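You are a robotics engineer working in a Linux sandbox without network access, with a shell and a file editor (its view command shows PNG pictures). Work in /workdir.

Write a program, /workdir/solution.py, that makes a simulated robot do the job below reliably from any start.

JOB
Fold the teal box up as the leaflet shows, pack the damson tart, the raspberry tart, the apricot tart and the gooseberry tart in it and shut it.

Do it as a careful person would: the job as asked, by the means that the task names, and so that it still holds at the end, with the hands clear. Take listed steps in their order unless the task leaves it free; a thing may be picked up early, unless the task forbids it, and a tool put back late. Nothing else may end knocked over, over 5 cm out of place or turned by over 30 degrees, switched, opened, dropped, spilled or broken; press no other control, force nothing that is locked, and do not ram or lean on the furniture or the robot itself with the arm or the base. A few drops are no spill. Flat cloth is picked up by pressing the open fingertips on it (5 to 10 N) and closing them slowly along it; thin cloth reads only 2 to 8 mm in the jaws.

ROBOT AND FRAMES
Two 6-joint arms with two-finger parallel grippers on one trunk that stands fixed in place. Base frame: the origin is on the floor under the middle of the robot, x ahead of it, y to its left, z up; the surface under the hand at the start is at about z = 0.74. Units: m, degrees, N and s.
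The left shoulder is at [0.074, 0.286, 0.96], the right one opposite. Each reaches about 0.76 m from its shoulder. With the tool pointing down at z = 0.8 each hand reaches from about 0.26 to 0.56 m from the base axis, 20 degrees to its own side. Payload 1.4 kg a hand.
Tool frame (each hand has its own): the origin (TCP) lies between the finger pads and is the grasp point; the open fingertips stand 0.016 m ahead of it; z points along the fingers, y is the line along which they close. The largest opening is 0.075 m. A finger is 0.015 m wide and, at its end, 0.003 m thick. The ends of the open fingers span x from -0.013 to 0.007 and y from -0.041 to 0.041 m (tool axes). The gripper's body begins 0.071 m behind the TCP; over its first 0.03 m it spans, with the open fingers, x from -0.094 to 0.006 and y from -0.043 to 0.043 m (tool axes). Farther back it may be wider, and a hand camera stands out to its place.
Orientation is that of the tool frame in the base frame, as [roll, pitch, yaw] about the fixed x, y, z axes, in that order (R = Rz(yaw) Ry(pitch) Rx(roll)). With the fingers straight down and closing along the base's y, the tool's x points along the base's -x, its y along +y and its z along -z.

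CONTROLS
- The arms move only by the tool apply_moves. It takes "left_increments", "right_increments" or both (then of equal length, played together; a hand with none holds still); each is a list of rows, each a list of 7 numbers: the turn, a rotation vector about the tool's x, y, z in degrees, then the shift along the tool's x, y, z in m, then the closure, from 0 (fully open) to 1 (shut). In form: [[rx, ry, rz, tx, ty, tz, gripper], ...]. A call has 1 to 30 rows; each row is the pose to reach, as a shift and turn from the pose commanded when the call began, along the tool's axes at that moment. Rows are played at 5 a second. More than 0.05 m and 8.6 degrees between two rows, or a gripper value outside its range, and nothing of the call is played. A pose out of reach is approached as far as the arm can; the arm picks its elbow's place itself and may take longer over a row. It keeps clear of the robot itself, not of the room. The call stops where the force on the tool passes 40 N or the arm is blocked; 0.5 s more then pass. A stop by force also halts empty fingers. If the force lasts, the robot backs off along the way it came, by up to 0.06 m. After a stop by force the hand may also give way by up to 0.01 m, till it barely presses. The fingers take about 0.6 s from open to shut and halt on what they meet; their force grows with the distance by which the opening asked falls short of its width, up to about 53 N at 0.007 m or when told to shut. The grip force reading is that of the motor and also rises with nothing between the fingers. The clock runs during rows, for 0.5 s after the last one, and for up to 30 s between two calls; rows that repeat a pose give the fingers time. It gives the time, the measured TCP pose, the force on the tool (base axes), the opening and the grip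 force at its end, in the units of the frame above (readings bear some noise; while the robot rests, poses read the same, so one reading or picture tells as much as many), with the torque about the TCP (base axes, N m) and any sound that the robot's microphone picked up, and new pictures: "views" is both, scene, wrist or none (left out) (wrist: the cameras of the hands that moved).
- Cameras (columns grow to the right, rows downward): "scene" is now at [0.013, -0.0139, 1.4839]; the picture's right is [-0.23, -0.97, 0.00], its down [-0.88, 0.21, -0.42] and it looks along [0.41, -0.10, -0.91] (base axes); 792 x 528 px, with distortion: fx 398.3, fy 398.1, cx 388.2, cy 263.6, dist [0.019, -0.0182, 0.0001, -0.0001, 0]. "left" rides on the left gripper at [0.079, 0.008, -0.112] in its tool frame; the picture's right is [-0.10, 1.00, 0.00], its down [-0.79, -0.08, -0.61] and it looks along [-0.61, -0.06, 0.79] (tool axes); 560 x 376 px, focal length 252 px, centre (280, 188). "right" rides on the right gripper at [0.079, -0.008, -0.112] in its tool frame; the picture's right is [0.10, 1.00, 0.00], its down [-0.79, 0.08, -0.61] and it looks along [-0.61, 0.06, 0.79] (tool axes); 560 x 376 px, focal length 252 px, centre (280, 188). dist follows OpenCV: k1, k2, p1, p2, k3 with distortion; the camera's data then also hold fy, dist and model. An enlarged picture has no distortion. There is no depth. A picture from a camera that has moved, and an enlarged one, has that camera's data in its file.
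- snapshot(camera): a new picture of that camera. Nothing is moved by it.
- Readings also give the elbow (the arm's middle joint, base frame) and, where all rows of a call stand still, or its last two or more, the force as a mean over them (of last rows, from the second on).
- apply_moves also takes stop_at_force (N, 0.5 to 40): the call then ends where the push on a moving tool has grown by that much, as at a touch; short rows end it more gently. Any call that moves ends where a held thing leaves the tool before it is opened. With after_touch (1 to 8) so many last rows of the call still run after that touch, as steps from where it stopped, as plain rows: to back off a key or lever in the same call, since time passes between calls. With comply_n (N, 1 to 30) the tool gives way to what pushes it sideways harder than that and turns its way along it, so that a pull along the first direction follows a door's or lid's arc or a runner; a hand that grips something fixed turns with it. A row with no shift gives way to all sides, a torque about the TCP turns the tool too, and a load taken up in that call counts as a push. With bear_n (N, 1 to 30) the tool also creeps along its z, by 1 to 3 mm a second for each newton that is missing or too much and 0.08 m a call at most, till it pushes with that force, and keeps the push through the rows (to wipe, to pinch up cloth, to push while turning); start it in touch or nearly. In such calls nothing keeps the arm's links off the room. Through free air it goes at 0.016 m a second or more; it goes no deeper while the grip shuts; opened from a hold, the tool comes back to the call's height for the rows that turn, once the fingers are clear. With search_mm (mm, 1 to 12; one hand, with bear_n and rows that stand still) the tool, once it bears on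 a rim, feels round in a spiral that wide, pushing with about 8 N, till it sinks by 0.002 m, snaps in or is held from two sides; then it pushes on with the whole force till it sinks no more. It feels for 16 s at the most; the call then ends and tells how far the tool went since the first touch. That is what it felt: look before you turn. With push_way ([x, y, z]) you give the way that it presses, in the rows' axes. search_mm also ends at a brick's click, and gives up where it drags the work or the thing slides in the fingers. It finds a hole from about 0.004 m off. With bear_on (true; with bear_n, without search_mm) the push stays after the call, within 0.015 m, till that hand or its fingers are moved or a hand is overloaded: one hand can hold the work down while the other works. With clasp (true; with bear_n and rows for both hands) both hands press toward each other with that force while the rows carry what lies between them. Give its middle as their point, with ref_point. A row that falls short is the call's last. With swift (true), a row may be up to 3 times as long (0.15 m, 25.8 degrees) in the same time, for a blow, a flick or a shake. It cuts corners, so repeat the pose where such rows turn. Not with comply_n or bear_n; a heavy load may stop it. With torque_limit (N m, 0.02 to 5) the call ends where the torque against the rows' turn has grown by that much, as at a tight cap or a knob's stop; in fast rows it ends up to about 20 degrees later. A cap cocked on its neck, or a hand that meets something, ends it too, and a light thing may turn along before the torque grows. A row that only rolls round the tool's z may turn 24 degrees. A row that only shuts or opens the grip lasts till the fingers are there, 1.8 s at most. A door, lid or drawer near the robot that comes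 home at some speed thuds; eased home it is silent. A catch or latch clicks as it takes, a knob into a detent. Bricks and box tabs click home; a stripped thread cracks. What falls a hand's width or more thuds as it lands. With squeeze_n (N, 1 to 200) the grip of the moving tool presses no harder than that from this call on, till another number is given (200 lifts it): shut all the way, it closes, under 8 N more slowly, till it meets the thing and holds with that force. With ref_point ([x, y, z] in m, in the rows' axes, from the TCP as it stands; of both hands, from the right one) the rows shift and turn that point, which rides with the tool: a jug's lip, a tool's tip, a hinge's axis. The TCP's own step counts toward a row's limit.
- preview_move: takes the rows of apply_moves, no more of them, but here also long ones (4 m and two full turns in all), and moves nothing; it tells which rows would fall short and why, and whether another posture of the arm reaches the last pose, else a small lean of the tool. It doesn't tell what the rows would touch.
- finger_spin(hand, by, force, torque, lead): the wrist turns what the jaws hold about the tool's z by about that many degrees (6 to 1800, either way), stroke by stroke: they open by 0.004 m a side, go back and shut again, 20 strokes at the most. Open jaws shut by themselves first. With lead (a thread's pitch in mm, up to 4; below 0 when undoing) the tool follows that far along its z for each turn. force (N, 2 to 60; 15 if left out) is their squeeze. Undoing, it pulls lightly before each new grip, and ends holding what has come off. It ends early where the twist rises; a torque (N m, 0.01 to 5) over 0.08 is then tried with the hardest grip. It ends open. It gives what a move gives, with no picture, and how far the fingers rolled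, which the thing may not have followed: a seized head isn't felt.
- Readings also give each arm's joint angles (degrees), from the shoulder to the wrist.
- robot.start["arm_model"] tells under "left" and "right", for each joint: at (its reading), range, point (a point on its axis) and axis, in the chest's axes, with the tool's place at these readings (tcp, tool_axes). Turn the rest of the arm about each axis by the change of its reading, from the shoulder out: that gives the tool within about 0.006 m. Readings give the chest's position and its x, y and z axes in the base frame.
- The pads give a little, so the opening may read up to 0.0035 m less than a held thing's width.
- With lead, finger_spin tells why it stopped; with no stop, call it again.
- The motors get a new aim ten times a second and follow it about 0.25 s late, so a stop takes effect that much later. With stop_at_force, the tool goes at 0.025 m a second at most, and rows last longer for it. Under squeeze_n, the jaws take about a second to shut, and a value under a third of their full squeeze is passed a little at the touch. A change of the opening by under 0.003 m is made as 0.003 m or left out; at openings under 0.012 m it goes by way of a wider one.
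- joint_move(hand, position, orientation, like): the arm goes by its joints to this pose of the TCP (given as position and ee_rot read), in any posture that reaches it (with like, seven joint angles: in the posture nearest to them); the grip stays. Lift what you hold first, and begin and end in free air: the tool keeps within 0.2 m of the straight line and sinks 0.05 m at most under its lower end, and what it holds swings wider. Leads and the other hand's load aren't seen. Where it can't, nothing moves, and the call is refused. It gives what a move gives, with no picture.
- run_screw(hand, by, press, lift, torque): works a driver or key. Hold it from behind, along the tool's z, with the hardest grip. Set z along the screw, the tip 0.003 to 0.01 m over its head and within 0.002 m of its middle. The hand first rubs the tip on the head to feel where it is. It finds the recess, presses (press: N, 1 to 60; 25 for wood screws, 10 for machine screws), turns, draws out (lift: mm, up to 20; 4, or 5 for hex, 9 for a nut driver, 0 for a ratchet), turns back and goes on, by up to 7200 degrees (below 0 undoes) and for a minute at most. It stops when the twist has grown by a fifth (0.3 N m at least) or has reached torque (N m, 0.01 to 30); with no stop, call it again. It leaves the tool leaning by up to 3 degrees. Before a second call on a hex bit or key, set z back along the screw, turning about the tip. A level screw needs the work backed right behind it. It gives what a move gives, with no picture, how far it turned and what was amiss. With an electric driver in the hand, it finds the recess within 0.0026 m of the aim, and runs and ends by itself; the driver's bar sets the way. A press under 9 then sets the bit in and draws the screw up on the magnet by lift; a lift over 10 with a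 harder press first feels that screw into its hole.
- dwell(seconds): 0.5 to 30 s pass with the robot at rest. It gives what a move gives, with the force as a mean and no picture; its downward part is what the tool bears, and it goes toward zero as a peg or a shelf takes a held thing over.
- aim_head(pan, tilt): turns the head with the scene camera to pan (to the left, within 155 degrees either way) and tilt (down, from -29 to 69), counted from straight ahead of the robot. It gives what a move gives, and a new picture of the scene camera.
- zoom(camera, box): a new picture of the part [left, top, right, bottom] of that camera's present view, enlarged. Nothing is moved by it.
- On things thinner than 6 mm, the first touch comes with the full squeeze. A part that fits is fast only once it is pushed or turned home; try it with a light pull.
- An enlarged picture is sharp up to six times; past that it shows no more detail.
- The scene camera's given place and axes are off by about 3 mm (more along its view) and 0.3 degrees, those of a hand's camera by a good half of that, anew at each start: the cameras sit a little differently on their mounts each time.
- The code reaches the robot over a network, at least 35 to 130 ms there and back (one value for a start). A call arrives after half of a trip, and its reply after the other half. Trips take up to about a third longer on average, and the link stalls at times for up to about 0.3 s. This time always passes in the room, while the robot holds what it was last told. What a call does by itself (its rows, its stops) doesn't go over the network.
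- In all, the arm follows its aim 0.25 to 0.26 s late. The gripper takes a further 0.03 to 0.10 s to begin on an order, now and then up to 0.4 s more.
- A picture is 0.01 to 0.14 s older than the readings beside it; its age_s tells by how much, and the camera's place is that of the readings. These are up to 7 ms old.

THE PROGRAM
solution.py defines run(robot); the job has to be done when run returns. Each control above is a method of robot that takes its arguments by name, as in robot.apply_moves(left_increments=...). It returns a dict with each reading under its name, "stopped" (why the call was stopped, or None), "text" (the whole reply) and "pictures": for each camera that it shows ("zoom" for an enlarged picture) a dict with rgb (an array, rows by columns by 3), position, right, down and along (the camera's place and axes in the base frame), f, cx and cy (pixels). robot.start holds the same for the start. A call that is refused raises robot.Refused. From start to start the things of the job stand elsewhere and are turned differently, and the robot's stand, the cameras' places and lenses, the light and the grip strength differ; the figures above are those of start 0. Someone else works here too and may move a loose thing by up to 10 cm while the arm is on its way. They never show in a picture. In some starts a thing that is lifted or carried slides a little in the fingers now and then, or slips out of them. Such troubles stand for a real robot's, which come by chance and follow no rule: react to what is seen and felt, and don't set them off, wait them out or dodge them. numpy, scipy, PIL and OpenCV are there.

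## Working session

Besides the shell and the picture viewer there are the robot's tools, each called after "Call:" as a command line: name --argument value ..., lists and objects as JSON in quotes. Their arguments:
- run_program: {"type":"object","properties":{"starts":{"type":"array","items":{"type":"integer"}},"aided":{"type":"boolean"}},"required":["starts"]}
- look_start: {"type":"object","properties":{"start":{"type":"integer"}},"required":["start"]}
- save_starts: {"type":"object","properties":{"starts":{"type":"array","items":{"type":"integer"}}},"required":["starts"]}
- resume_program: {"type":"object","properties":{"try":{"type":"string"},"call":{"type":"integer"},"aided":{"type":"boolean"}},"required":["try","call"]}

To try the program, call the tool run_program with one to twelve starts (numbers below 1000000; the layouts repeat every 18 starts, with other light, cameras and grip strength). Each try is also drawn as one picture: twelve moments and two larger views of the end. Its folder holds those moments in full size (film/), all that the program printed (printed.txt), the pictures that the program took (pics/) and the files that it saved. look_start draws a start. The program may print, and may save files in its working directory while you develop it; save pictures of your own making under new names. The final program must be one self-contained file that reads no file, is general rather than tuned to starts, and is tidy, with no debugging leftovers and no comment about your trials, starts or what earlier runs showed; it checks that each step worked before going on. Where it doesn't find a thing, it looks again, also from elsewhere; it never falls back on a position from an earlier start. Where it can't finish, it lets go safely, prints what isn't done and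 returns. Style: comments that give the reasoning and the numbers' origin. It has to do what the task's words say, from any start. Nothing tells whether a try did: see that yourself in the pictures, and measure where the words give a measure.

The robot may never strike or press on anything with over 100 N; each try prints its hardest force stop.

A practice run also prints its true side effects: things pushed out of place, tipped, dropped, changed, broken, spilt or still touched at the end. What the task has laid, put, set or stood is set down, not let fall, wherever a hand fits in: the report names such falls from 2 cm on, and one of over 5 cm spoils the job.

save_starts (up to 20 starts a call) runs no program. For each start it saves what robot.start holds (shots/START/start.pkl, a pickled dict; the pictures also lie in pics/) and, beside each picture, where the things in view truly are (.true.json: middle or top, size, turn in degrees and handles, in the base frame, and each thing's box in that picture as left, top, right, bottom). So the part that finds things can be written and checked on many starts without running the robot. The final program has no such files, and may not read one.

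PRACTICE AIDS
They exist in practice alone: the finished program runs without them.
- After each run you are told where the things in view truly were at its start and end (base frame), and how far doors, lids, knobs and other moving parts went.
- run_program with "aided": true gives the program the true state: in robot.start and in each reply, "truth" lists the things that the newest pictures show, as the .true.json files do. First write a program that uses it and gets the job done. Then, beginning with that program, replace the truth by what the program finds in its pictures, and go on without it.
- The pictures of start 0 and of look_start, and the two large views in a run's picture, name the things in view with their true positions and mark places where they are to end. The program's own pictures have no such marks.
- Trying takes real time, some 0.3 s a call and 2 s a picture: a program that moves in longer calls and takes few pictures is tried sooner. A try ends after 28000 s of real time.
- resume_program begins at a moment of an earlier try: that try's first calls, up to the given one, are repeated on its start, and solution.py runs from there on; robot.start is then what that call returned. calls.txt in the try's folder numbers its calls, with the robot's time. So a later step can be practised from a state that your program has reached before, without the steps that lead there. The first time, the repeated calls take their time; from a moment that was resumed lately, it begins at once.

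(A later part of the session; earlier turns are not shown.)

```bash
cd /workdir && cat steps.py
```

```text
# ---------------------------------------------------------------- the job

# Where the box best lies for each part of the job, as (x, y, yaw): from charts of the arms' reach.
WALLS, WINGS, PACKING = [(360, 240, 10)], [(310, 400, -25), (500, 150, 40)], [(420, 140, 15)]
DETOURS = sorted(itertools.product(range(-90, 91, 10), range(-120, 201, 20), range(-40, 41, 5)),
                 key=lambda detour: np.linalg.norm(vec(*detour) / (15, 30, 8)))
PARKED = vec(-72, 10, 80, 75, 90, 0)  # out to the side, where the head sees past the arm
GAZES = ((10, 60), (30, 56), (-15, 56))
SIGN_HEIGHT = 290.0
LOCKED = {"sideL": 89.0, "sideR": 89.0, "fearL": 90.0, "fearR": 90.0, "front": 90.0, "top": 86.0, "inner": 93.0}
LID_GUESSES = [{"back": back, "lid": lid, "flap": 70 if back + lid < 168 else 90}
               for back in (50, *range(26, 91, 8)) for lid in (50, *range(-2, 95, 3))]


def along(outline, spacing):
    return np.vstack([np.linspace(a, b, int(np.linalg.norm(b - a) / spacing) + 2) for a, b in zip(outline, np.roll(outline, -1, 0))])


def depth_in(outline, place):
    return cv2.pointPolygonTest(np.float32(outline[:, :2]), tuple(map(float, place[:2])), True)


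def onward(arm, ways):
    """A path from that point on at which the hand is."""
    return ways[np.argmin([np.linalg.norm(difference(way.tool, arm.tool)) for way in ways]):]


def merit(plans):
    return min(plan.merit for plan in plans) if plans else -np.inf


class Job:
    def __init__(self, robot):
        self.rig, self.troubles = Rig(robot), (Failed, robot.Refused)
        self.left, self.right, self.head = self.rig.left, self.rig.right, Head(self.rig)
        self.box, self.angles, self.guesses = None, dict.fromkeys(PANELS, 0.0), []
        self.table, self.boards, self.signs, self.tarts = None, [], [], {}
        self.map, self.things, self.pressed = None, np.zeros((0, 3)), False
        self.rolls = {name: itertools.cycle((0, 0.9, -0.7, 1.7)) for name in PANELS}

    # ------------------------------------------------------------ looking

    def look(self):
        """Find the box, its panels' angles and what stands round it anew, with the arms out of the way."""
        self.park(self.left)
        self.park(self.right)
        for attempt, gaze in enumerate(GAZES[:1] + GAZES):
            self.head.aim(gaze)
            wide = self.head.view()
            self.map = TableMap(wide)
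            # The box is sought in the shape that it should have, and in that of the first guess at another.
            shapes = [{**self.angles, **guess} for guess in [{}] + self.guesses[:1]]
            if all(found := [self.map.find_box(shape, None if attempt else self.box) for shape in shapes]):
                view = self.head.view(np.vstack([self.map.teal_patch(), found[0](card_points(self.angles))]))
                view.whole = wide
                score, box, angles = max((sight_box(view, box, self.angles, self.guesses) for box in (self.box, *found) if box),
                                         key=lambda seen: seen[0])
                if score > (0.55 if attempt else 0.75):  # a right fit finds nine tenths of the borders, a wrong one a third
                    self.box, self.angles, self.guesses = box, {**angles, **(LOCKED if angles["front"] > 80 else {})}, []
                    self.table, boards, self.signs = self.map.survey(box, angles, self.table)
                    # A shadow beside the board would add to it, so its outline is kept while all of that is still dark.
                    self.boards = [next((old for old in self.boards if min(depth_in(new, point) for point in old) > -9), new)
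                                   for new in boards]
                    self.tarts = {name: place for name in FILLINGS if (place := self.find_tart(wide, name)) is not None}
                    return self.take_stock()
            self.guesses = self.guesses or [{name: a} for name in PANELS if self.angles[name] > 5 for a in range(0, 121, 4)]
        raise Failed("the box is not to be seen")

    def find_tart(self, view, name, near=None):
        """A tart's place, in the box, on the board or on the table; None if the picture doesn't show it."""
        place = vec(430, 0, TABLE + BOARD) if near is None else near
        for reach, cell in ((480, 2.0) if near is None else (30, 1.0), (12, 0.7)):
            place, score = find_tart(view, name, place, reach, cell, self.table)
            inside = np.abs(self.box.local(place)[:2]).max() < SIDE_CREASE
            # One whose middle is off the board by less than its radius leans on the board's edge.
            over = max((depth_in(board, place) for board in self.boards), default=-np.inf)
            place[2] = TABLE + (CARD if inside else np.interp(over, (-26, -16, 4), (0, BOARD / 2, BOARD)))
        return place if score > 0.35 else None  # a tart scores 0.55 or more, anything else about 0.2

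    def hand_picture(self, arm):
        self.rig.wait(0.5)  # the picture is older than the readings
        return self.rig.zoom(arm.name, (0, 0), self.rig.robot.start["pictures"][arm.name]["rgb"].shape[1::-1])

    def hand_view(self, arm):
        picture = self.hand_picture(arm)
        return View(picture, arm.tool * arm.mount)

    def seek(self, name):
        """Look from several sides, with the hands' cameras, for a tart that the head doesn't see."""
        for arm in (self.right, self.left):
            for tool in self.viewpoints(arm, 5):
                if name not in self.tarts:
                    self.go(arm, Way(tool, FULL_OPENING))
                    if (place := self.find_tart(self.hand_view(arm), name)) is not None:
                        self.tarts[name] = place
            self.park(arm)
        if name not in self.tarts:
            raise Failed("the %s tart is not to be seen" % name)

    def box_moved(self):
        return TableMap(self.head.view(self.box(card_points(self.angles)), 60)).astray(self.box, self.angles, self.map) > 500

    def take_stock(self):
        """Points on all that stands round the box. A sign is taken for a wall on its foot, though it leans back."""
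        things = [TART_SKIN + place for name, place in self.tarts.items() if not self.is_packed(name)]
        things += [along(board, 8) + BOARD * EZ for board in self.boards]
        things += [along(sign, 20) + height * EZ for sign in self.signs for height in np.arange(0, SIGN_HEIGHT, 20)]
        things = np.vstack(things + [np.zeros((0, 3))])
        self.things = things[things[:, 0] < 760]

    def is_packed(self, name):
        """Whether a tart stands in one quarter of the box, clear of where the wings and the flap will come down."""
        return name in self.tarts and np.abs(self.box.local(self.tarts[name]) - SPOTS).max(1).min() < 12

    def expect(self, **angles):
        """Note the angle at which a panel should come to rest. The next look searches all others as well."""
        self.angles.update(angles)
        self.guesses = [{name: a} for name in angles for a in range(0, 125, 2)]

    def viewpoints(self, arm, count):
        """Poses from which a hand sees the blank, chosen to tell the most about the arm's errors."""
        random, points, found = np.random.default_rng(0), self.obstacles(), []
        for _ in range(4000):
            # The camera sees best 22 degrees off the tool's axis, just past the fingertips.
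            target, distance = self.box((0, random.uniform(-90, 150), 0)), random.uniform(230, 400)
            R = turn((*random.normal(0, 28, 2), 0)) @ turn(random.uniform(-120, 120) * EZ) @ axes(-EZ, -EX)
            tool = placed(target, R, vec(79, 0, -112) + distance * vec(-0.37, 0, 0.93))
            if (len(found) < 250 and R[2, 0] * 0.37 - R[2, 2] * 0.93 > 0.6 and tool(TIP)[2] > TABLE + 70
                    and arm.margin(Way(tool)) > 6 and self.rig.clearance(arm, tool, FULL_OPENING, points) > 50):
                q = arm.joints(tool)
                # A turn of each joint, and a shift of the foot, move the tool so.
                slopes = np.c_[np.stack([difference(arm.pose(q + change), tool) for change in np.eye(6)], 1), np.eye(6, 3)]
                slopes /= VIEW_NOISE[:, None] * (distance / 250) ** 2
                found.append((q, slopes.T @ slopes))
        certainty, chosen = np.diag(ERROR_SPREAD[:9] ** -2.0), []
        while found and len(chosen) < count:
            q, gain = found.pop(int(np.argmax([np.linalg.slogdet(certainty + gain)[1] for _, gain in found])))
            certainty = certainty + gain
            chosen.append(q)
        tour = [arm.q]
        while chosen:
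            tour.append(chosen.pop(int(np.argmin([np.abs(q - tour[-1]).max() for q in chosen]))))
        return [arm.pose(q) for q in tour[1:]]

    def calibrate(self, arm):
        """Learn where a hand truly is, from its own camera's views of the flat blank."""
        box, shots = self.box, []
        for tool in self.viewpoints(arm, 12):
            self.go(arm, Way(tool, FULL_OPENING))
            picture = self.hand_picture(arm)
            shots.append((arm.q, picture))
        self.look()
        if len(shots) < 8 or np.abs(difference(self.box, box)).max() > 2:
            raise Failed("the blank was moved meanwhile")
        arm.calibrated = fit_arm(arm, shots, box) >= 0.7 * len(shots)
        if not arm.calibrated:
            arm.correct(USUAL_ERROR)
        arm.take(self.rig.reply)
        arm.settle()
        self.rig.sync(arm)

    # ------------------------------------------------------------ getting about

    def obstacles(self):
        return np.vstack([self.things, self.box(card_points(self.angles))]) if self.box else self.things

    def go(self, arm, way):
        arm.parked = False
        self.rig.travel(arm, way.tool, way.opening, self.obstacles())

    def park(self, arm):
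        if not arm.parked:
            self.go(arm, Way(arm.pose(PARKED), arm.way.opening))
            self.rig.sync(arm)
            arm.parked = True

    def approach(self, plan):
        """Go to where a path begins, and see that nobody has moved the box meanwhile. Gives the arm and the other legs."""
        self.go(plan.arm, plan.legs[0][0])
        if self.box_moved():
            raise Failed("the box has been moved")
        self.rig.tried.append(plan.legs[1][0].tool)
        return plan.arm, *plan.legs[1:]

    def reach(self, arm, ways, **options):
        """A leg on which the hand should meet nothing hard."""
        if self.rig.move(arm, ways, **options):
            raise Failed("the %s hand met something" % arm.name)

    def withdraw(self):
        """Ease off, let go and draw each hand back along its fingers."""
        for arm in (self.right, self.left):
            if arm.tool(TIP)[2] < TABLE + 200 and not arm.parked:
                tool, opening = arm.tool, min(arm.opening + 16, FULL_OPENING)
                self.rig.move(arm, [Way(tool)])
                self.rig.jaws(arm, opening)
                self.rig.move(arm, [way for back in (20, 45) if arm.margin(way := backed_off(Way(tool, opening), back)) > -1], step=12)

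    def attempt(self, what, act, *details):
        """Whether an act ran its course. If not, the hands are drawn back."""
        try:
            act(*details)
            return True
        except self.troubles as trouble:
            print("%s: %s" % (what, trouble))
            with contextlib.suppress(*self.troubles):
                self.withdraw()
            return False

    def until(self, what, done, act, *details, tries=12):
        """Act until a new look shows the thing done."""
        self.rig.tried = []
        for _ in range(tries):
            if done():
                return
            self.attempt(what, act, *details)
            if not any(self.attempt(what, self.look) for _ in range(3)):
                raise Failed(what)
        if not done():
            raise Failed(what)

    # ------------------------------------------------------------ placing the box

    def choose(self, box, lots, least):
        """The best plan from a lot of paths, for the box at a place, or from each of two lots for two hands at once."""
        def plans(lot, *other):
            return lot.plans(self.rig, box, self.things, least, *other)

        alone, best = list(itertools.islice(plans(lots[-1]), 1)), []
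        if len(lots) == 1 or not alone:
            return alone
        for first in plans(lots[0]):
            if merit([first] + alone) <= merit(best):
                break
            if second := next(plans(lots[1], first.arm.bulk_at(first.legs[-1][-1].tool)), None):
                best = max(best, [first, second], key=merit)
        return best

    def footing(self, box):
        """How well the table bears the base, and the lid once its turn has come, where the head sees them."""
        near = -55 if self.angles["back"] > 20 and self.angles["wingR"] < 81 else -75  # the far wing is bent on the far side
        borne = [(x, y, 0) for x in (near, 75) for y in (-75, FLAP_CREASE if self.angles["bearL"] > 60 else 75)]
        return box(borne)[:, 0].min() - max(self.table[0][0], STAND - 5)

    def free_room(self):
        """A function that tells how far the box at a place, with its lid laid down, is from all else."""
        card = card_points({**self.angles, "back": 0, "lid": 0})
        things = cKDTree(np.vstack([self.things[:, :2], (9000, 0)]))
        return lambda box: things.query(box(card)[:, :2], distance_upper_bound=50)[0].min()

    def grips(self):
        """The kinds of paths by which the box can be slid by a wall."""
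        return [hauling, carrying] if self.angles["front"] > 80 else [carrying]

    def place_for(self, stations, lots):
        """The best of the free places near some stations from which the paths can be followed, and its merit.

        A hand has to reach a wall there, too. Without stations, it is a place at half the arms' reach where the box
        is turned as it is now.
        """
        room, best = self.free_room(), (-np.inf, None, -np.inf)
        holds = [paths(self.angles, [Frame()]) for paths in self.grips() if stations]
        for rank, station in enumerate(stations or [(410, max(self.box.p[1], 180), self.box.yaw)]):
            count = 0
            for detour in (detour for detour in DETOURS if stations or not detour[2]):
                if count >= (5 if best[2] > 2.5 else 25) or best[0] > 4.5:
                    break
                x, y, yaw = vec(*station) + detour
                box = level(x, y, TABLE, yaw)
                if (self.footing(box) > 5 and room(box) > 15 and (plans := self.choose(box, lots, 3))
                        and (not holds or any(self.choose(box, [lot], 1.5) for lot in holds))):
                    found = merit(plans) - 2 * rank - np.linalg.norm(vec(*detour) / (40, 80, 20)), box, merit(plans)
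                    best, count = max(best, found, key=lambda entry: entry[0]), count + 1
        return best[1:]

    def arrange(self, stations, *lots, content=5.0):
        """Plans for some lots of paths. The box stays where it is, unless it would lie much better near a station.
< truncated lines 280-299 >
... self.choose(self.box, lots, 0):
            return here
        raise Failed("there is no place where the hands can get at the box")

    def shift(self, goal, paths, slide):
        """Slide the box toward a place, round what is in the way, as far as one grip reaches. Tells whether it could."""
        room, middle = self.free_room(), self.box.toward(goal, 0.5)
        routes = [[a.toward(b, t) for a, b in ((self.box, via), (via, goal)) for t in np.linspace(0.2, 1, 5)]
                  for via in (middle, Frame(self.box.p, goal.R), Frame(goal.p, self.box.R), middle + 50 * EY, middle + -40 * EX)]
        for count in (10, 7, 5, 3):
            for route in sorted(routes, key=lambda route: -min(*map(room, route), 12)):
                poses = [self.box.inverse() * pose for pose in [self.box] + route[:count]]
                if (np.abs(difference(poses[-1], Frame())).max() > 1 and min(map(room, route[:count])) > min(room(self.box), 6) - 2
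                        and (plans := self.choose(self.box, [paths(self.angles, poses)], 1))):
                    if self.angles["front"] < 80:
                        self.guesses = [{name: a} for name in ("sideL", "sideR") for a in range(0, 125, 2)]
                    slide(*plans)
                    self.box = route[count - 1]
                    return True
        return False

    def drag(self, plan):
        arm, slide, away = self.approach(plan)
        self.reach(arm, slide[:1], step=8, squeeze_n=15)
        self.rig.move(arm, slide[1:], step=12)
        self.rig.move(arm, away)

    def grip_card(self, arm, around, squeeze):
        self.reach(arm, around, step=10, squeeze_n=squeeze)
        self.rig.jaws(arm, 0, rows=1)
        if arm.opening < 0.8:  # on the card the jaws read 2 mm
            raise Failed("the %s hand missed the card" % arm.name)

    def handle(self, plan, seconds=0, squeeze=30):
        """Grip the card, go out along a path, stay there while the crease takes a set, come back and let go."""
        arm, around, out, back, away = self.approach(plan)
        self.grip_card(arm, around, squeeze)
        self.rig.move(arm, out[:1], step=4, holding=True)  # the jaws are slow to follow a panel that turns in them
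        if self.rig.move(arm, out[1:], step=18, holding=True):
            back = onward(arm, back)
        elif seconds:
            self.rig.wait(seconds)
        self.rig.move(arm, back, holding=True)
        self.rig.jaws(arm, away[0].opening, rows=2)
        self.rig.move(arm, away)

    # ------------------------------------------------------------ folding

    def pinch(self, name):
        plan, = self.arrange(WALLS, pinching(name, self.angles))
        rig, (arm, press, touch, stroke, release, away) = self.rig, self.approach(plan)
        self.expect(**{name: 16.0})
        # Both fingers bear only within a degree of roll, so each new try has another. Far out, the arm's links bend.
        roll, deeper = next(self.rolls[name]) + 0.6 * name.endswith("R"), 0.0

        def amended(way, opening=None):
            R = way.tool.R @ turn(-roll * np.sign(way.at[1]) * EX)
            return Way(placed(way.tool(way.at) - deeper * EZ, R, way.at), way.opening if opening is None else opening, way.force, way.at)

        # Close to the robot the arm is stiff, so that a small error in height takes much of the press.
        for tries in (3, 2, 1, 0):
            stop = rig.move(arm, map(amended, press), step=5, squeeze_n=17)
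            if not tries or not stop and arm.force[2] > 24:
                break
            rig.move(arm, [amended(press[0]), plan.legs[0][0]], step=5)
            deeper += -0.7 if stop else 1.0
        rig.move(arm, [amended(touch[0])] * 2, step=8)
        rig.jaws(arm, 0, rows=1)
        rig.move(arm, [amended(way, 0) for way in stroke + stroke[-1:]])
        arm.way.opening = stroke[-1].opening
        rig.move(arm, release * 2, step=10)
        rig.move(arm, away, step=15)

    def bend(self, name, stations, steadied=False):
        """Bend a panel; the right hand may steady the box meanwhile, where the table alone would let it turn."""
        lots = [pressing(self.angles, 6, "right"), bending(name, self.angles, 0)] if steadied else [bending(name, self.angles)]
        plans = self.arrange(stations, *lots, content=5 if self.angles["sideL"] > 35 else -3)
        if steadied:
            self.press(plans[0])
        try:
            self.handle(plans[-1], 7)
        finally:
            self.expect(**{name: 82.0})
        if steadied:
            self.ease_off(plans[0])

    def press(self, plan):
        arm, down = self.approach(plan)
        self.rig.move(arm, down + down[-1:], step=6, squeeze_n=15)
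        if arm.tool(TIP)[2] < TABLE + WALL - 5:
            raise Failed("the fingers slid off the wall")

    def ease_off(self, plan):
        self.rig.move(plan.arm, plan.legs[1][1::-1] + plan.legs[0], step=8)

    def raise_side(self, name):
        if self.angles[name] < 13:
            self.pinch(name)
        else:
            self.bend(name, WALLS)

    def turn_front_ear(self, name):
        """A side that has been knocked back is raised anew first: with its ear turned in, it can't be."""
        side = PANELS[name][0]
        if self.angles[side] < 71 and self.angles[name] < 20:
            self.raise_side(side)
        else:
            self.bend(name, WALLS)

    def roll_front(self):
        holder, roller = self.arrange(WALLS, holding(self.angles), rolling(self.angles))
        rig, (left, around, tipped, upright) = self.rig, self.approach(holder)
        self.grip_card(left, around, 30)
        rig.move(left, upright + tipped, step=8)
        right, (hover, under, roll, close, rock, stroke, away) = roller.arm, roller.legs
        self.go(right, hover[0])
        self.reach(right, under, step=10, squeeze_n=30)
        before = {name: self.angles[name] for name in LOCKED}
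        # Unless the tabs hold it, the wall springs back to 70 degrees or less.
        self.guesses = [{**before, "front": front, "top": curl / 2, "inner": curl / 2}
                        for front in (52, *range(0, 73, 4)) for curl in (110, *range(0, 131, 10))] + [LOCKED]
        self.angles.update(LOCKED)
        rig.move(left, upright, step=8)
        for way in roll:
            self.reach(right, [way], step=10)
        rig.wait(8)  # the set that the first crease takes here is what sinks the tabs
        for way in close:
            rig.move(right, [way], step=10)
        for squeeze in (40, 53, 53):
            rig.move(right, rock, step=10, squeeze_n=squeeze)
            if right.opening < 11.5:  # the finished wall is 9.6 mm thick
                self.stroke_down(right, *stroke)
                break
        rig.jaws(right, right.opening + 7)
        rig.move(right, away)
        rig.move(left, [Way(upright[0].tool, 0)])
        rig.jaws(left, 30)
        rig.move(left, [Way(upright[0].tool + 45 * EZ)])

    def stroke_down(self, arm, high, low):
        """Under a light squeeze the pads slide down the front wall, and take the inner one along until its tabs click."""
        clicks = self.rig.clicks
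        for _ in range(2):
            self.rig.jaws(arm, high.opening)
            self.rig.move(arm, [high] * 2, step=8)
            self.rig.jaws(arm, 0, squeeze_n=10)
            friction = min(2 * 0.6 * arm.grip, 26)
            self.rig.move(arm, [Way(low.tool, 0, -friction * EZ, low.at)] * 3 + [low], step=10)
            if self.rig.clicks > clicks:
                break

    def lock_front(self):
        """Roll the front wall over the ears; once it stays there, press its tabs home. If they don't click, they missed the slots."""
        self.pressed = self.angles["front"] > 80 and not self.pressed
        if not self.pressed:
            return self.roll_front()
        plan, = self.arrange(WALLS, pressing(self.angles, 28, "left"), content=0)
        self.press(plan)
        self.ease_off(plan)

    def raise_back(self):
        plan, = self.arrange(WALLS, tipping(self.angles))
        try:
            self.handle(plan, 7, squeeze=40)
        finally:
            self.expect(back=32.0)

    # ------------------------------------------------------------ packing and shutting

    def grip_readings(self, arm, count):
        """Empty jaws read 0.1 N, give or take as much; on a tart the readings scatter by 0.45 N."""
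        for _ in range(count):
            self.rig.wait(0.5)
            yield arm.grip

    def take_tart(self, arm):
        """Close on a tart until it pushes back with about 1 N, four times its weight. Tells whether it is there.

        Told a force, or a width far under the tart's, the jaws now and then overshoot and crush it. The pads bear from
        about 50.5 mm on, with 0.5 N a mm. The jaws make no step under 3 mm, so they come to each width from a wider one.
        """
        self.rig.move(arm, [Way(arm.way.tool, TART_WIDTH + more) for more in (13, 9, 5) if TART_WIDTH + more < arm.way.opening])
        for width in (48.4, 47.2, 46):
            self.rig.move(arm, [Way(arm.way.tool, width + more) for more in (3.5, 0)])
            if sum(self.grip_readings(arm, 6)) / 6 > 0.7:
                return True
        return False

    def pack(self):
        """Carry the first tart that isn't in its place yet."""
        rig, waiting = self.rig, [name for name in FILLINGS if not self.is_packed(name)]
        if waiting[0] not in self.tarts:
            self.seek(waiting[0])
        places = [self.tarts[name] for name in waiting if name in self.tarts]
        packed = [self.box.local(place) for name, place in self.tarts.items() if name not in waiting]
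        plan, = self.arrange(PACKING, Packing(places, packed, self.angles), content=-2)
        arm, ((hover,), (pick,), toward, over, (put,), (away,)) = plan.arm, plan.legs
        self.go(arm, hover)
        place = self.find_tart(self.hand_view(arm), waiting[0], places[0])
        if place is None or np.linalg.norm(place - places[0]) > 12:
            raise Failed("the %s tart has been moved" % waiting[0])
        pick = Way(pick.tool + (place - places[0]))
        self.reach(arm, [pick] * 2, step=10, squeeze_n=200)
        if not self.take_tart(arm):
            raise Failed("the %s tart isn't between the fingers" % waiting[0])
        if rig.move(arm, toward) or self.box_moved() or rig.move(arm, over):
            rig.move(arm, onward(arm, (toward + over)[::-1]))
            put, away = pick, hover
        # The robot takes so light a hold for a lost one now and then. So it is checked here, where the
        # fingertips are still above a tart that has fallen, and one that hasn't would have no way to fall.
        rig.move(arm, [Way(put.tool + (TART_HEIGHT - 1) * EZ)], step=12)
        if not any(reading > 0.5 for reading in self.grip_readings(arm, 10)):
            raise Failed("the %s tart has slipped out" % waiting[0])
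        rig.move(arm, [put] * 2, step=8)
        rig.jaws(arm, away.opening)
        rig.move(arm, [away], step=12)

    def shut(self):
        """Bring the lid down, and hold it there while its creases take a set."""
        if self.angles["back"] + self.angles["lid"] > 168:  # the flap is in already
            closer, = self.arrange(PACKING, pressing(self.angles, 6, "left", 0), content=0)
            self.press(closer)
            away = closer.legs[1][0], closer.legs[0][0]
        else:
            tucker, closer = self.arrange(PACKING, tucking(self.angles), closing(self.angles), content=2)
            self.tuck(tucker, closer)
            away = closer.legs[-1]
        self.angles, self.guesses = {**self.angles, "back": 87.5, "lid": 92.0, "flap": 90.0}, LID_GUESSES
        self.rig.wait(12)
        self.rig.move(closer.arm, away[:1], step=3)
        self.rig.move(closer.arm, away[1:])

    def tuck(self, tucker, closer):
        rig, (right, down, out, inward, off) = self.rig, self.approach(tucker)
        self.reach(right, down + down[-1:], step=8, squeeze_n=8)
        left, (hover, over, lower, home, _) = closer.arm, closer.legs
        self.go(left, hover[0])
        self.guesses = LID_GUESSES

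        def check():
            """The finger comes to rest within 2 mm of its aim, unless card stands on card, which mustn't be forced."""
            if left.tool(left.way.at)[2] > left.way.tool(left.way.at)[2] + 4.5:
                rig.move(right, [backed_off(right.way, 40)])
                rig.move(left, over[:-6:-1], step=12)
                raise Failed("the lid caught on a wall")

        rig.move(left, over, step=12)
        rig.move(right, out, step=15)
        rig.move(left, lower[:1] * 2, step=8)
        check()
        rig.move(right, inward[:1], step=8)
        rig.together(lower, inward)
        check()
        rig.move(right, off, step=10)
        rig.move(left, home, step=4)
        check()

    # ------------------------------------------------------------ the leaflet's steps

    def steps(self):
        """Each as (what is to be done, whether it is, how, details)."""
        def stands(name, least):
            return lambda: self.angles[name] > least

        steps = [("learning the %s arm" % arm.name, lambda arm=arm: arm.calibrated, self.calibrate, arm) for arm in (self.left, self.right)]
        steps += [("raising the sides", stands(name, 72), self.raise_side, name) for name in ("sideL", "sideR")]
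        steps += [("turning the front ears in", stands(name, 74), self.turn_front_ear, name) for name in ("fearL", "fearR")]
        steps += [("rolling the front wall over", lambda: self.pressed and self.rig.clicks and self.angles["front"] > 80, self.lock_front)]
        steps += [("turning the back ears in", stands(name, 76), self.bend, name, WALLS, True) for name in ("bearR", "bearL")]
        steps += [("loosening the wings", stands(name, 12), self.pinch, name) for name in ("wingL", "wingR")]
        steps += [("raising the back wall", stands("back", 24), self.raise_back)]
        steps += [("folding the wings and the flap", stands(name, least), self.bend, name, station)
                  for name, least, station in (("wingR", 81, WINGS), ("wingL", 81, WINGS), ("flap", 60, PACKING))]
        steps += [("packing the %s tart" % name, lambda count=count: all(map(self.is_packed, list(FILLINGS)[:count])), self.pack)
                  for count, name in enumerate(FILLINGS, 1)]
        return steps + [("shutting the lid", lambda: self.angles["back"] + self.angles["lid"] > 177.5 and not any(map(self.is_packed, FILLINGS)),
                         self.shut)]

    def begin(self):
        """Find the flat blank, and set the head's camera right by it."""
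        self.park(self.left)
        self.park(self.right)
        for gaze in GAZES[:1] + GAZES:
            self.head.aim(gaze)
            self.box = self.head.level()
            if self.box:
                return self.look()
        raise Failed("the blank is not to be seen")
```

```bash
cd /workdir && cat sight.py && cat main.py
```

```text
# ---------------------------------------------------------------- pictures

def given_frame(picture):
    R = Rotation.from_matrix(np.stack([picture["right"], picture["down"], picture["along"]], 1)).as_matrix()
    return Frame(np.asarray(picture["position"]) * 1000, R)


class View:
    """An enlarged picture, which has no distortion, the true place of its camera, and the view that it is a part of."""

    def __init__(self, picture, frame):
        self.whole = None
        self.frame, self.f, self.centre = frame, picture["f"], vec(picture["cx"], picture["cy"]) - 0.5
        self.rgb = cv2.GaussianBlur(picture["rgb"].astype(np.float32), (0, 0), 0.7)
        red, green, blue = self.rgb.transpose(2, 0, 1)
        # The card's faces have 2 to 2.5 times as much green as red, and about as much blue as green.
        # Its cut edges and the wood are more red than green, and the robot is grey.
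        self.greener = green - red
        self.teal = np.clip(((green - red) / (green + red + 8) - 0.08) / 0.16, 0, 1)
        self.teal[(blue > 1.25 * green) | (blue < 0.6 * green - 12)] = 0  # a face in the shade takes the wood's cast

    def project(self, points):
        local = self.frame.local(points)
        return local[..., :2] / np.maximum(local[..., 2:], 1) * self.f + self.centre

    def at(self, image, points):
        """An image's values where a grid of points is seen; nan outside the picture."""
        pixels = self.project(points).astype(np.float32)
        return cv2.remap(image, pixels, None, cv2.INTER_LINEAR, borderValue=(np.nan,) * 4) if pixels.size else pixels[..., 0]

    def steps(self, image, points, normals, reach, fits):
        """How far along each normal, within reach, the image falls most steeply, and whether it does at all.

        fits(inner, outer) tells where the points to both sides of a step look as they should.
        """
        pixel = self.frame.local(points)[:, 2:] / self.f
        count = int(np.clip(np.median(reach / pixel), 1.5, 60) * 2)
        shifts = np.arange(-count - 5, count + 6) / 2 * pixel
        grid = points[:, None] + shifts[..., None] * normals[:, None]
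        profile = np.nan_to_num(self.at(image, grid))
        fall = (profile[:, :-2] - profile[:, 2:])[:, 3:-3]
        before, peak, after = fall[:, :-2], fall[:, 1:-1], fall[:, 2:]
        good = fits(grid[:, :-10], grid[:, 10:]) & (peak >= before) & (peak >= after) & (peak > 2)
        rows, best = np.arange(len(points)), np.where(good, -np.abs(shifts[:, 5:-5]), -1e6).argmax(1)
        before, peak, after = before[rows, best], peak[rows, best], after[rows, best]
        fine = np.clip((before - after) / (before - 2 * peak + after - 1e-6) / 4, -0.25, 0.25)
        return shifts[rows, best + 5] + fine * pixel[:, 0], good[rows, best], pixel[:, 0]


def across_sight(eye, points, tangents):
    normals = np.cross(points - eye, tangents)
    return normals / np.linalg.norm(normals, axis=1, keepdims=True)


def robust_step(slopes, offsets, noise, spread, drift):
    """The change that best explains the offsets, with no heed of outliers, and how sure of it one can be.

    The unknowns were expected within spread of a value from which they have come by drift already.
    """
    change = np.zeros(len(spread))
    for _ in range(6):
        weights = 1 / (noise ** 2 + (offsets - slopes @ change) ** 2)
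        certainty = slopes.T @ (slopes * weights[:, None]) + np.diag(spread ** -2.0)
        change = np.linalg.solve(certainty, slopes.T @ (weights * offsets) - drift / spread ** 2)
    return change, certainty


# ---------------------------------------------------------------- the box in a picture

def make_chart():
    """The flat blank at four cells to the mm, each with its panel's number."""
    chart = np.zeros((2200, 1120), np.uint8)
    for number, panel in enumerate(PANELS.values(), 1):
        cv2.fillPoly(chart, [np.int32((np.array(panel[3]) + (140, 200)) * 4)], number)
    return chart


def make_rims():
    """For each panel, points on the outlines of both its faces, and the outline's direction there."""
    rims = {}
    for name, (_, _, _, outline) in PANELS.items():
        corners, rows = np.array(outline, float), []
        for a, b in zip(corners, np.roll(corners, -1, 0)):
            count = int(np.linalg.norm(b - a) / 5)
            rows += [(*a + (b - a) * (i + 1) / (count + 1), z, *unit(b - a), 0)
                     for i in range(count) for z in (CARD / 2, -CARD / 2)]
        rims[name] = np.hsplit(np.array(rows), 2)
    return rims


CHART, RIMS = make_chart(), make_rims()


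def shows_teal(eye, frames, points):
    """Whether the first thing in each line of sight is a face of the card, not a cut edge or the room."""
    nearest, teal = np.full(len(points), np.inf), np.zeros(len(points), bool)
    for number, frame in enumerate(frames.values(), 1):
        origin = frame.local(eye)
        rays = frame.local(points) - origin
        depths = (np.sign(origin[2]) * vec(1, 0, -1)[:, None] * CARD / 2 - origin[2]) / (rays[:, 2] + 1e-9)
        columns, rows = (np.clip((origin[i] + depths * rays[:, i] + (140, 200)[i]) * 4, 0, CHART.shape[1 - i] - 1)
                         for i in (0, 1))
        cells = CHART[rows.astype(int), columns.astype(int)]
        met = cells == number
        depth = np.where(met, depths, np.inf).min(0)
        first = depth < nearest
        nearest[first], teal[first] = depth[first], cells[0, first] > 0
    return teal


def teal_borders(eye, box, angles, names=PANELS):
    """Where teal should end in a picture: points, normals away from the teal, and the panels that they are on."""
    frames = {name: box * frame for name, frame in panel_frames(angles).items()}
    points = np.vstack([frames[name](RIMS[name][0]) for name in names])
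    normals = across_sight(eye, points, np.vstack([RIMS[name][1] @ frames[name].R.T for name in names]))
    owners = np.concatenate([[name] * len(RIMS[name][0]) for name in names])
    # A strip of teal that is narrower than 3.5 mm is lost in the blur.
    probes = points + vec(-3.5, -1.6, -0.5, 0.5, 1.6, 3.5)[:, None, None] * normals
    teal = shows_teal(eye, frames, probes.reshape(-1, 3)).reshape(6, -1)
    border = teal[:3].all(0) & ~teal[3:5].any(0) | teal[3:].all(0) & ~teal[1:3].any(0)
    return points[border], (normals * np.where(teal[2], 1, -1)[:, None])[border], owners[border]


def border_score(view, box, angles):
    """Of the borders that the box should show: the length of those that are there, and of those that are not."""
    points, normals, _ = teal_borders(view.frame.p, box, angles)
    near, wide = (one.at(one.teal, points[:, None] + vec(-1.5, 1.5)[:, None] * normals[:, None]) for one in (view, view.whole or view))
    teal = np.where(np.isnan(near), wide, near)
    there = np.maximum(teal[:, 0] - teal[:, 1], 0)
    # Points that crowd in the picture share the length.
    marks = np.c_[view.project(points) * view.frame.local(box.p)[2] / view.f, 5 * normals]
    lengths = 16 / cKDTree(marks).query_ball_point(marks, 8, return_length=True)
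    return np.nansum([lengths * there, lengths * (1 - there)], 1)


def fit_box(view, box, angles, reaches, spread, loose=(), names=PANELS):
    """Bring the borders of some panels onto those in the picture, looking ever less far for them.

    The box may shift and turn by spread (six values), and the loose panels may turn. Gives the
    box, the angles and the certainty of the six values.
    """
    angles, spread = dict(angles), np.append(spread, [3.0] * len(loose))
    drift, certainty = np.zeros(len(spread)), np.diag(spread ** -2.0)
    for reach in reaches:
        points, normals, owners = teal_borders(view.frame.p, box, angles, names)
        seen = np.isfinite(view.at(view.teal, points[:, None])[:, 0])
        if seen.sum() < 20:
            break
        offsets, found, pixel = view.steps(
            view.greener, points[seen], normals[seen], reach,
            lambda inner, outer: (view.at(view.teal, inner) > 0.7) & (view.at(view.teal, outer) < 0.5))
        offsets += 0.4 * pixel  # the blur lets the brighter ground eat into the teal
        points, normals, owners = (values[seen][found] for values in (points, normals, owners))
        slopes, frames = [normals, np.radians(np.cross(points - box.p, normals))], panel_frames(angles)
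        for name in loose:
            crease = box * frames[name] * crease_frame(name)
            moved = np.isin(owners, family(name))
            slopes.append(np.radians(np.cross(points - crease.p, normals) @ crease.R[:, 1:2]) * moved[:, None])
        change, certainty = robust_step(np.hstack(slopes), offsets[found], np.hypot(pixel[found] / 2, reach / 4), spread, drift)
        box, drift = Frame(box.p + change[:3], turn(change[3:6]) @ box.R), drift + change
        angles.update({name: angles[name] + by for name, by in zip(loose, change[6:])})
    return box, angles, certainty[:6, :6]


def blobs(mask, least):
    """The outlines, as (column, row), of a mask's patches that have so many cells at least."""
    outlines = cv2.findContours(np.uint8(mask), cv2.RETR_EXTERNAL, cv2.CHAIN_APPROX_NONE)[0]
    return [outline[:, 0] for outline in outlines if cv2.contourArea(outline) >= least]


def grown(mask, cells):
    return cv2.dilate(np.uint8(mask), cv2.getStructuringElement(cv2.MORPH_ELLIPSE, (2 * cells + 1,) * 2)) > 0


class TableMap:
    """A picture of the head's, laid out on the table in cells of 4 mm."""

    CELL, CORNER = 4.0, vec(60, -760)

    def __init__(self, view):
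        self.eye = view.frame.p
        rows, columns = np.mgrid[:220, :440]
        self.points = np.dstack([rows * self.CELL + self.CORNER[0], columns * self.CELL + self.CORNER[1], 0 * rows + TABLE])
        self.teal = np.nan_to_num(view.at(view.teal, self.points))
        self.colour = np.log(np.nan_to_num(view.at(view.rgb, self.points)) + 4)

    def cells(self, points):
        """The (column, row) at which the camera sees points."""
        flat = self.eye + (points - self.eye) * (self.eye[2] - TABLE) / (self.eye[2] - points[:, 2:])
        return ((flat[:, :2] - self.CORNER) / self.CELL)[:, ::-1]

    def cover(self, box, angles):
        cover = np.zeros(self.teal.shape, np.uint8)
        for name, frame in panel_frames(angles).items():
            corners = (box * frame)([(x, y, 0) for x, y in PANELS[name][3]])
            cv2.fillPoly(cover, [np.int32(self.cells(corners) * 16)], 1, shift=4)
        return cover

    def teal_patch(self):
        """The points of the largest patch of teal; the cut edges don't part it."""
        patches = blobs(grown(self.teal > 0.5, 2), 600)
        return self.points[cv2.fillPoly(np.zeros(self.teal.shape, np.uint8), sorted(patches, key=cv2.contourArea)[-1:], 1) > 0]

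    def find_box(self, angles, near=None):
        """The place and turn at which the box would cover the most teal and the least else: near a place, or anywhere."""
        image, offset, found = np.pad(self.teal - 0.4, 60), card_points(angles).mean(0) * (1, 1, 0), []
        patch = self.teal_patch()
        if not len(patch):
            return None
        middle = near(offset) if near else patch.mean(0)
        for yaw in near.yaw + np.arange(-42, 43, 3) if near else range(-180, 180, 4):
            box = level(*middle, yaw) * Frame(-offset)
            cover = self.cover(box, angles)
            left, top, width, height = cv2.boundingRect(cover)
            window = image[top + 25:top + height + 95, left + 25:left + width + 95]
            scores = cv2.matchTemplate(window, np.float32(cover[top:top + height, left:left + width]), cv2.TM_CCORR)
            _, score, _, (column, row) = cv2.minMaxLoc(scores)
            found.append((score, box + vec(row - 35, column - 35, 0) * self.CELL))
        return max(found, key=lambda entry: entry[0])[1]

    def astray(self, box, angles, before):
        """How much teal, in square mm, there is near the box where an earlier map had none. An arm hides teal, but adds none."""
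        cover = self.cover(box, angles)
        return ((self.teal > 0.8) & grown(cover, 30) & ~grown(cover | (before.teal > 0.2), 1)).sum() * self.CELL ** 2

    def survey(self, box, angles, extent=None):
        """The table's nearest and farthest corner, unless known, and the outlines of the dark boards and white signs on it."""
        cover, x = self.cover(box, angles) > 0, self.points[..., 0]
        red, green, blue = self.colour.transpose(2, 0, 1)
        beside = grown(cover, 12) & ~grown(cover, 4)
        # Light and colour cast are told by the wood beside the box. The wall beyond arm's reach is much like it.
        warmth, light = (red - blue) / np.median((red - blue)[beside]), green - np.median(green[beside])
        wood = (warmth > 0.5) & (warmth < 1.7) & (light > -0.55) & (x < 740)
        labels = cv2.connectedComponents(np.uint8(~grown(~(wood | grown(cover, 2)), 2)))[1]
        top = self.points[labels == np.bincount(labels[cover]).argmax()]
        near, far = extent or (np.percentile(top, 0.2, 0) - 8, np.percentile(top, 99.8, 0) + 8)
        free = (self.points[..., 1] > near[1] + 12) & (self.points[..., 1] < far[1] - 12) & ~grown(cover, 3)
        # The robot is grey, and with its arms parked it shows only at the table's near edge.
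        dark = free & (x > near[0] + 12) & (light < -0.7) & (warmth > 1)
        white = free & (x > 400) & (x < 860) & (warmth < 0.42) & (light > -0.1)
        boards, signs = ([self.points[tuple(cv2.convexHull(outline)[:, 0].T[::-1])] for outline in blobs(mask, 600)]
                         for mask in (dark, white))
        return [near, far], boards, signs


LEVEL_ONLY = vec(30, 30, 0.01, 0.001, 0.001, 10)


def sight_box(view, box, angles, guesses):
    """(score, box, angles) from a box that is roughly placed, and guesses at the angles of some panels."""
    unsure = {member for guess in guesses for name in guess for member in family(name)}
    # A bent crease goes on creeping for a while, and the panels push one another.
    loose = [name for name in PANELS if name in unsure or angles[name] > 5]
    box = fit_box(view, box, angles, (10, 6, 4, 2), LEVEL_ONLY, loose, [name for name in PANELS if name not in unsure])[0]

    def worth(fit):
        return border_score(view, *fit) @ (1, -1)

    # A panel looks much alike to either side of the line of sight, so the three best guesses that differ are tried.
    shapes = []
    for shape in sorted(({**angles, **guess} for guess in guesses), key=lambda shape: -worth((box, shape))):
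        if all(max(abs(shape[name] - other[name]) for name in PANELS) > 7 for other in shapes):
            shapes.append(shape)
    box, angles = max((fit_box(view, box, shape, (3, 2, 1.5), LEVEL_ONLY, loose)[:2] for shape in [angles] + shapes[:3]), key=worth)
    found, missed = border_score(view, box, angles)
    return found / max(found + missed, 250), box, angles


# The colours of the fillings and the pastry in full light, as red, green and blue.
FILLINGS = {"damson": (30, 5, 7), "raspberry": (150, 8, 6), "apricot": (220, 108, 12), "gooseberry": (120, 124, 16)}
PASTRY = (195, 140, 65)


def tints(rgb):
    """Colours in units of how much they vary: the ratios of the channels tell more than the brightness."""
    red, green, blue = np.moveaxis(np.log(rgb + 12, dtype=np.float32), -1, 0)
    return np.stack([(red - green) / 0.3, (green - blue) / 0.35, red / 0.5], -1)


def find_tart(view, name, middle, reach, cell, table):
    """Where on the table a tart stands, within reach of a place at that height, and how well it fits, up to one.

    From above it is a rim of pastry round the filling, with a pastry star in the middle, all some 17 mm up.
    """
    count, half = int((reach + 27) / cell), int(27 / cell)
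    offsets = np.mgrid[-count:count + 1, -count:count + 1, :1].transpose(1, 2, 3, 0)[:, :, 0] * cell
    seen = tints(np.nan_to_num(view.at(view.rgb, middle + 17 * EZ + offsets)))
    x, y = np.mgrid[-half:half + 1, -half:half + 1] * cell
    radius, quarters = np.hypot(x, y), atan2(y, x) % 360 // 90

    def like(colour):
        """How much each cell looks like a filling, in the light or in the shade, and with the sheen that jam has."""
        looks = tints(np.array([light * vec(*colour) + sheen * vec(1, 0.8, 0.55) for light in (0.6, 1) for sheen in (0, 14, 34)]))
        return np.exp(-cdist(seen.reshape(-1, 3), looks, "sqeuclidean").min(1) / 2).reshape(seen.shape[:2])

    def means(image, inner, outer):
        """An image's mean in each quarter of a ring about each cell."""
        parts = [np.float32((radius >= inner) & (radius < outer) & (quarters == quarter)) for quarter in range(4)]
        return np.array([cv2.filter2D(np.float32(image), -1, part / part.sum()) for part in parts])

    likeness = {other: like(colour) for other, colour in FILLINGS.items()}
    filling = means(likeness[name] * (likeness[name] >= np.max(list(likeness.values()), 0)), 9, 18)
    # The board and the table have colours like these, but no star or rim stands out on them.
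    step = tints(vec(*PASTRY)) - tints(vec(*FILLINGS[name]))
    star, between, rim = (means(seen @ step / (step @ step), *ring) for ring in ((0, 5), (9, 18), (21, 26)))
    contrast = np.tanh(3 * np.maximum([star - between, rim - between], 0)).mean(1).prod(0)
    scores = np.sqrt(np.sqrt(np.abs(filling.min(0) * filling.max(0))) * contrast)
    scores *= ((middle + offsets > table[0] + 25) & (middle + offsets < table[1] - 25))[..., :2].all(2)
    best = np.unravel_index(scores.argmax(), scores.shape)
    return middle + offsets[best], scores[best]


STAND = 197.0  # the robot's stand hides the table up to here from the head


class Head:
    """The scene camera. It stays as it is aimed, so that its one error can be taken out of all pictures."""

    def __init__(self, rig):
        self.rig, self.error, self.gaze, self.picture = rig, Frame(), None, None

    def aim(self, gaze):
        if gaze != self.gaze:
            self.rig.take(self.rig.robot.aim_head(pan=gaze[0], tilt=gaze[1]))
            self.gaze, self.picture = gaze, self.rig.reply["pictures"]["scene"]

    def view(self, points=None, margin=15):
        """A new picture of some points and so many mm round them, or of all there is."""
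        size = vec(*self.picture["rgb"].shape[1::-1])
        low, span = vec(0, 0), size
        if points is not None:
            local = (given_frame(self.picture) * self.error).local(points)
            pixels = local[:, :2] / local[:, 2:] * self.picture["f"] + (self.picture["cx"], self.picture["cy"])
            border = 2 * margin * self.picture["f"] / local[:, 2].min()
            span = size * np.clip(((np.ptp(pixels, axis=0) + border) / size).max(), 1 / 6, 1)
            low = np.clip((pixels.min(0) + pixels.max(0) - span) / 2, 0, size - span)
        picture = self.rig.zoom("scene", low, low + span)
        view = View(picture, given_frame(picture) * self.error)
        hidden = view.project([(x, y, TABLE) for x, y in ((0, -600), (STAND, -600), (STAND, 600), (0, 600))])
        cv2.fillPoly(view.teal, [np.int32(hidden)], np.nan)
        return view

    def level(self):
        """Take out the camera's error, from the flat blank: it lies level on the table. Gives its place, if it is seen."""
        box = TableMap(self.view()).find_box({})
        if not box:
            return None
        view = self.view(box(card_points({})), 25)
        seen = fit_box(view, box, {}, (16, 12, 8, 5, 3, 2, 2), vec(30, 30, 6, 0.4, 0.4, 10))[0]
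        found, missed = border_score(view, seen, {})
        if found <= 2 * missed:
            return None
        sight = seen.p - view.frame.p
        box = level(*(seen.p + sight * (TABLE - seen.p[2]) / sight[2]), seen.yaw)
        self.error = self.error * view.frame.inverse() * box * seen.inverse() * view.frame
        return box


# ---------------------------------------------------------------- the hands' cameras

def make_finger_edges():
    """Points on the edges that the open fingers show the camera, and directions with the finger to their left."""
    rows = []
    for a, b, count in (((6, 2.1, 12.5), (6, 6.63, -13.11), 14), ((6, 8.2, -16.8), (6, 21.99, -50), 16),
                        ((-32.1, 0, -20), (-8.66, 0, 14), 16), ((6, 0.64, 16), (6, 0.8, 16), 3)):
        for side in (1, -1):
            start, end = ((vec(*corner) + EY * FULL_OPENING / 2) * (1, side, 1) for corner in (a, b))
            rows += [(*point, *unit(start - end) * side) for point in np.linspace(start, end, count)]
    return np.hsplit(np.array(rows), 2)


FINGER_EDGES = make_finger_edges()


def camera_mount(pictures, given):
    """A hand camera's place in the tool's frame, from where it sees the open fingers.

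    They are dark and stay in place, so in the mean of some pictures they stand out against whatever was behind.
    """
    view = View({**pictures[0], "rgb": np.mean([picture["rgb"] for picture in pictures], 0)}, given)
    dark, (points, tangents), drift = -view.rgb.mean(2), FINGER_EDGES, np.zeros(3)
    for reach in (6, 4, 2, 1, 1):
        normals = across_sight(view.frame.p, points, tangents)
        offsets, found, pixel = view.steps(dark, points, normals, reach,
                                           lambda inner, outer: view.at(dark, inner) > view.at(dark, outer) + 20)
        change = robust_step(-normals[found], offsets[found], np.hypot(pixel[found] / 2, reach / 6), np.full(3, 3.0), drift)[0]
        view.frame, drift = view.frame + change, drift + change
    return view.frame


def hand_shadow(view, mount, opening):
    """The pixels of a hand camera's picture that the hand itself may fill."""
    height, width = view.teal.shape
    rows, columns = np.mgrid[2:height:4, 2:width:4]
    rays = np.dstack([(np.dstack([columns, rows]) - view.centre) / view.f, np.ones(rows.shape)]).reshape(-1, 3)
    gap = np.min([hand_gap(mount(rays * depth), opening) for depth in range(60, 165, 4)], 0)
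    return cv2.resize(np.float32(gap.reshape(rows.shape)), (width, height)) < 3.5


def sight_blank(view, box):
    """The flat blank in a hand camera's picture, though the camera may be turned by some degrees more than supposed."""
    points, normals, _ = teal_borders(view.frame.p, box, {})
    probes = (points[::3] + vec(-15, -5, 5, 15)[:, None, None] * normals[::3]) - view.frame.p
    turns = [view.frame.R @ turn(angles) @ view.frame.R.T for angles in np.mgrid[-9:10:1.5, -9:10:1.5, -6:7:3].reshape(3, -1).T]
    scores = [np.nansum((view.at(view.teal, probes @ R.T + view.frame.p) - 0.5) * vec(1, 1, -1, -1)[:, None]) for R in turns]
    R = turns[int(np.argmax(scores))]
    return fit_box(view, Frame(view.frame.p + R @ (box.p - view.frame.p), R @ box.R), {}, (12, 8, 5, 3, 2, 2), vec(30, 30, 15, 4, 4, 4))[::2]


VIEW_NOISE = vec(0.5, 0.5, 0.4, 0.12, 0.12, 0.12)


def difference(a, b):
    """The shift and the turn that take pose b to pose a."""
    return np.append(a.p - b.p, rotvec(a.R @ b.R.T))


def fit_arm(arm, shots, box):
    """Set an arm's errors and its camera's mount from shots (angles read, picture) of the blank.

    Gives the number of shots that agree with them.
    """
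    q, picture = shots[0]
    arm.mount = camera_mount([picture for _, picture in shots], forward(arm.side, q)[0].inverse() * given_frame(picture))
    views = [View(picture, None) for _, picture in shots]
    hidden = hand_shadow(views[0], arm.mount, FULL_OPENING)
    for _ in range(2):
        sightings = []
        for (q, _), view in zip(shots, views):
            view.frame, view.teal[hidden] = arm.true(q) * arm.mount, np.nan
            seen, certainty = sight_blank(view, box)
            # The joints' friction puts each pose off a little, which counts the more the farther the blank is.
            lever = np.eye(6)
            lever[:3, 3:] = np.radians(np.cross(np.eye(3), seen.p - arm.true(q).p)).T
            doubt = 4 * np.linalg.inv(certainty) + lever @ np.diag(VIEW_NOISE ** 2) @ lever.T
            sightings.append((q, arm.true(q).inverse() * seen, np.linalg.inv(np.linalg.cholesky(doubt))))

        def misfits(error):
            arm.correct(error)
            return np.array([weight @ difference(arm.true(q) * seen, box) for q, seen, weight in sightings])

        for loss in ("soft_l1", "cauchy"):
            arm.correct(least_squares(lambda error: np.append(misfits(error), (error - USUAL_ERROR) / ERROR_SPREAD),
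                                      arm.error, loss=loss, f_scale=2).x)
    return int((np.abs(misfits(arm.error)).max(1) < 4.5).sum())


def run(robot):
    job = Job(robot)
    steps = job.steps()
    try:
        job.begin()
        while steps:
            job.until(*steps[0])
            steps.pop(0)
    except Exception as trouble:  # whatever it is, the hands have to let go
        print("Gave up (%r). Not done: %s." % (trouble, ", ".join(dict.fromkeys(step[0] for step in steps))))
        with contextlib.suppress(*job.troubles):
            job.withdraw()
    else:
        print("The box is folded, packed and shut.")
```

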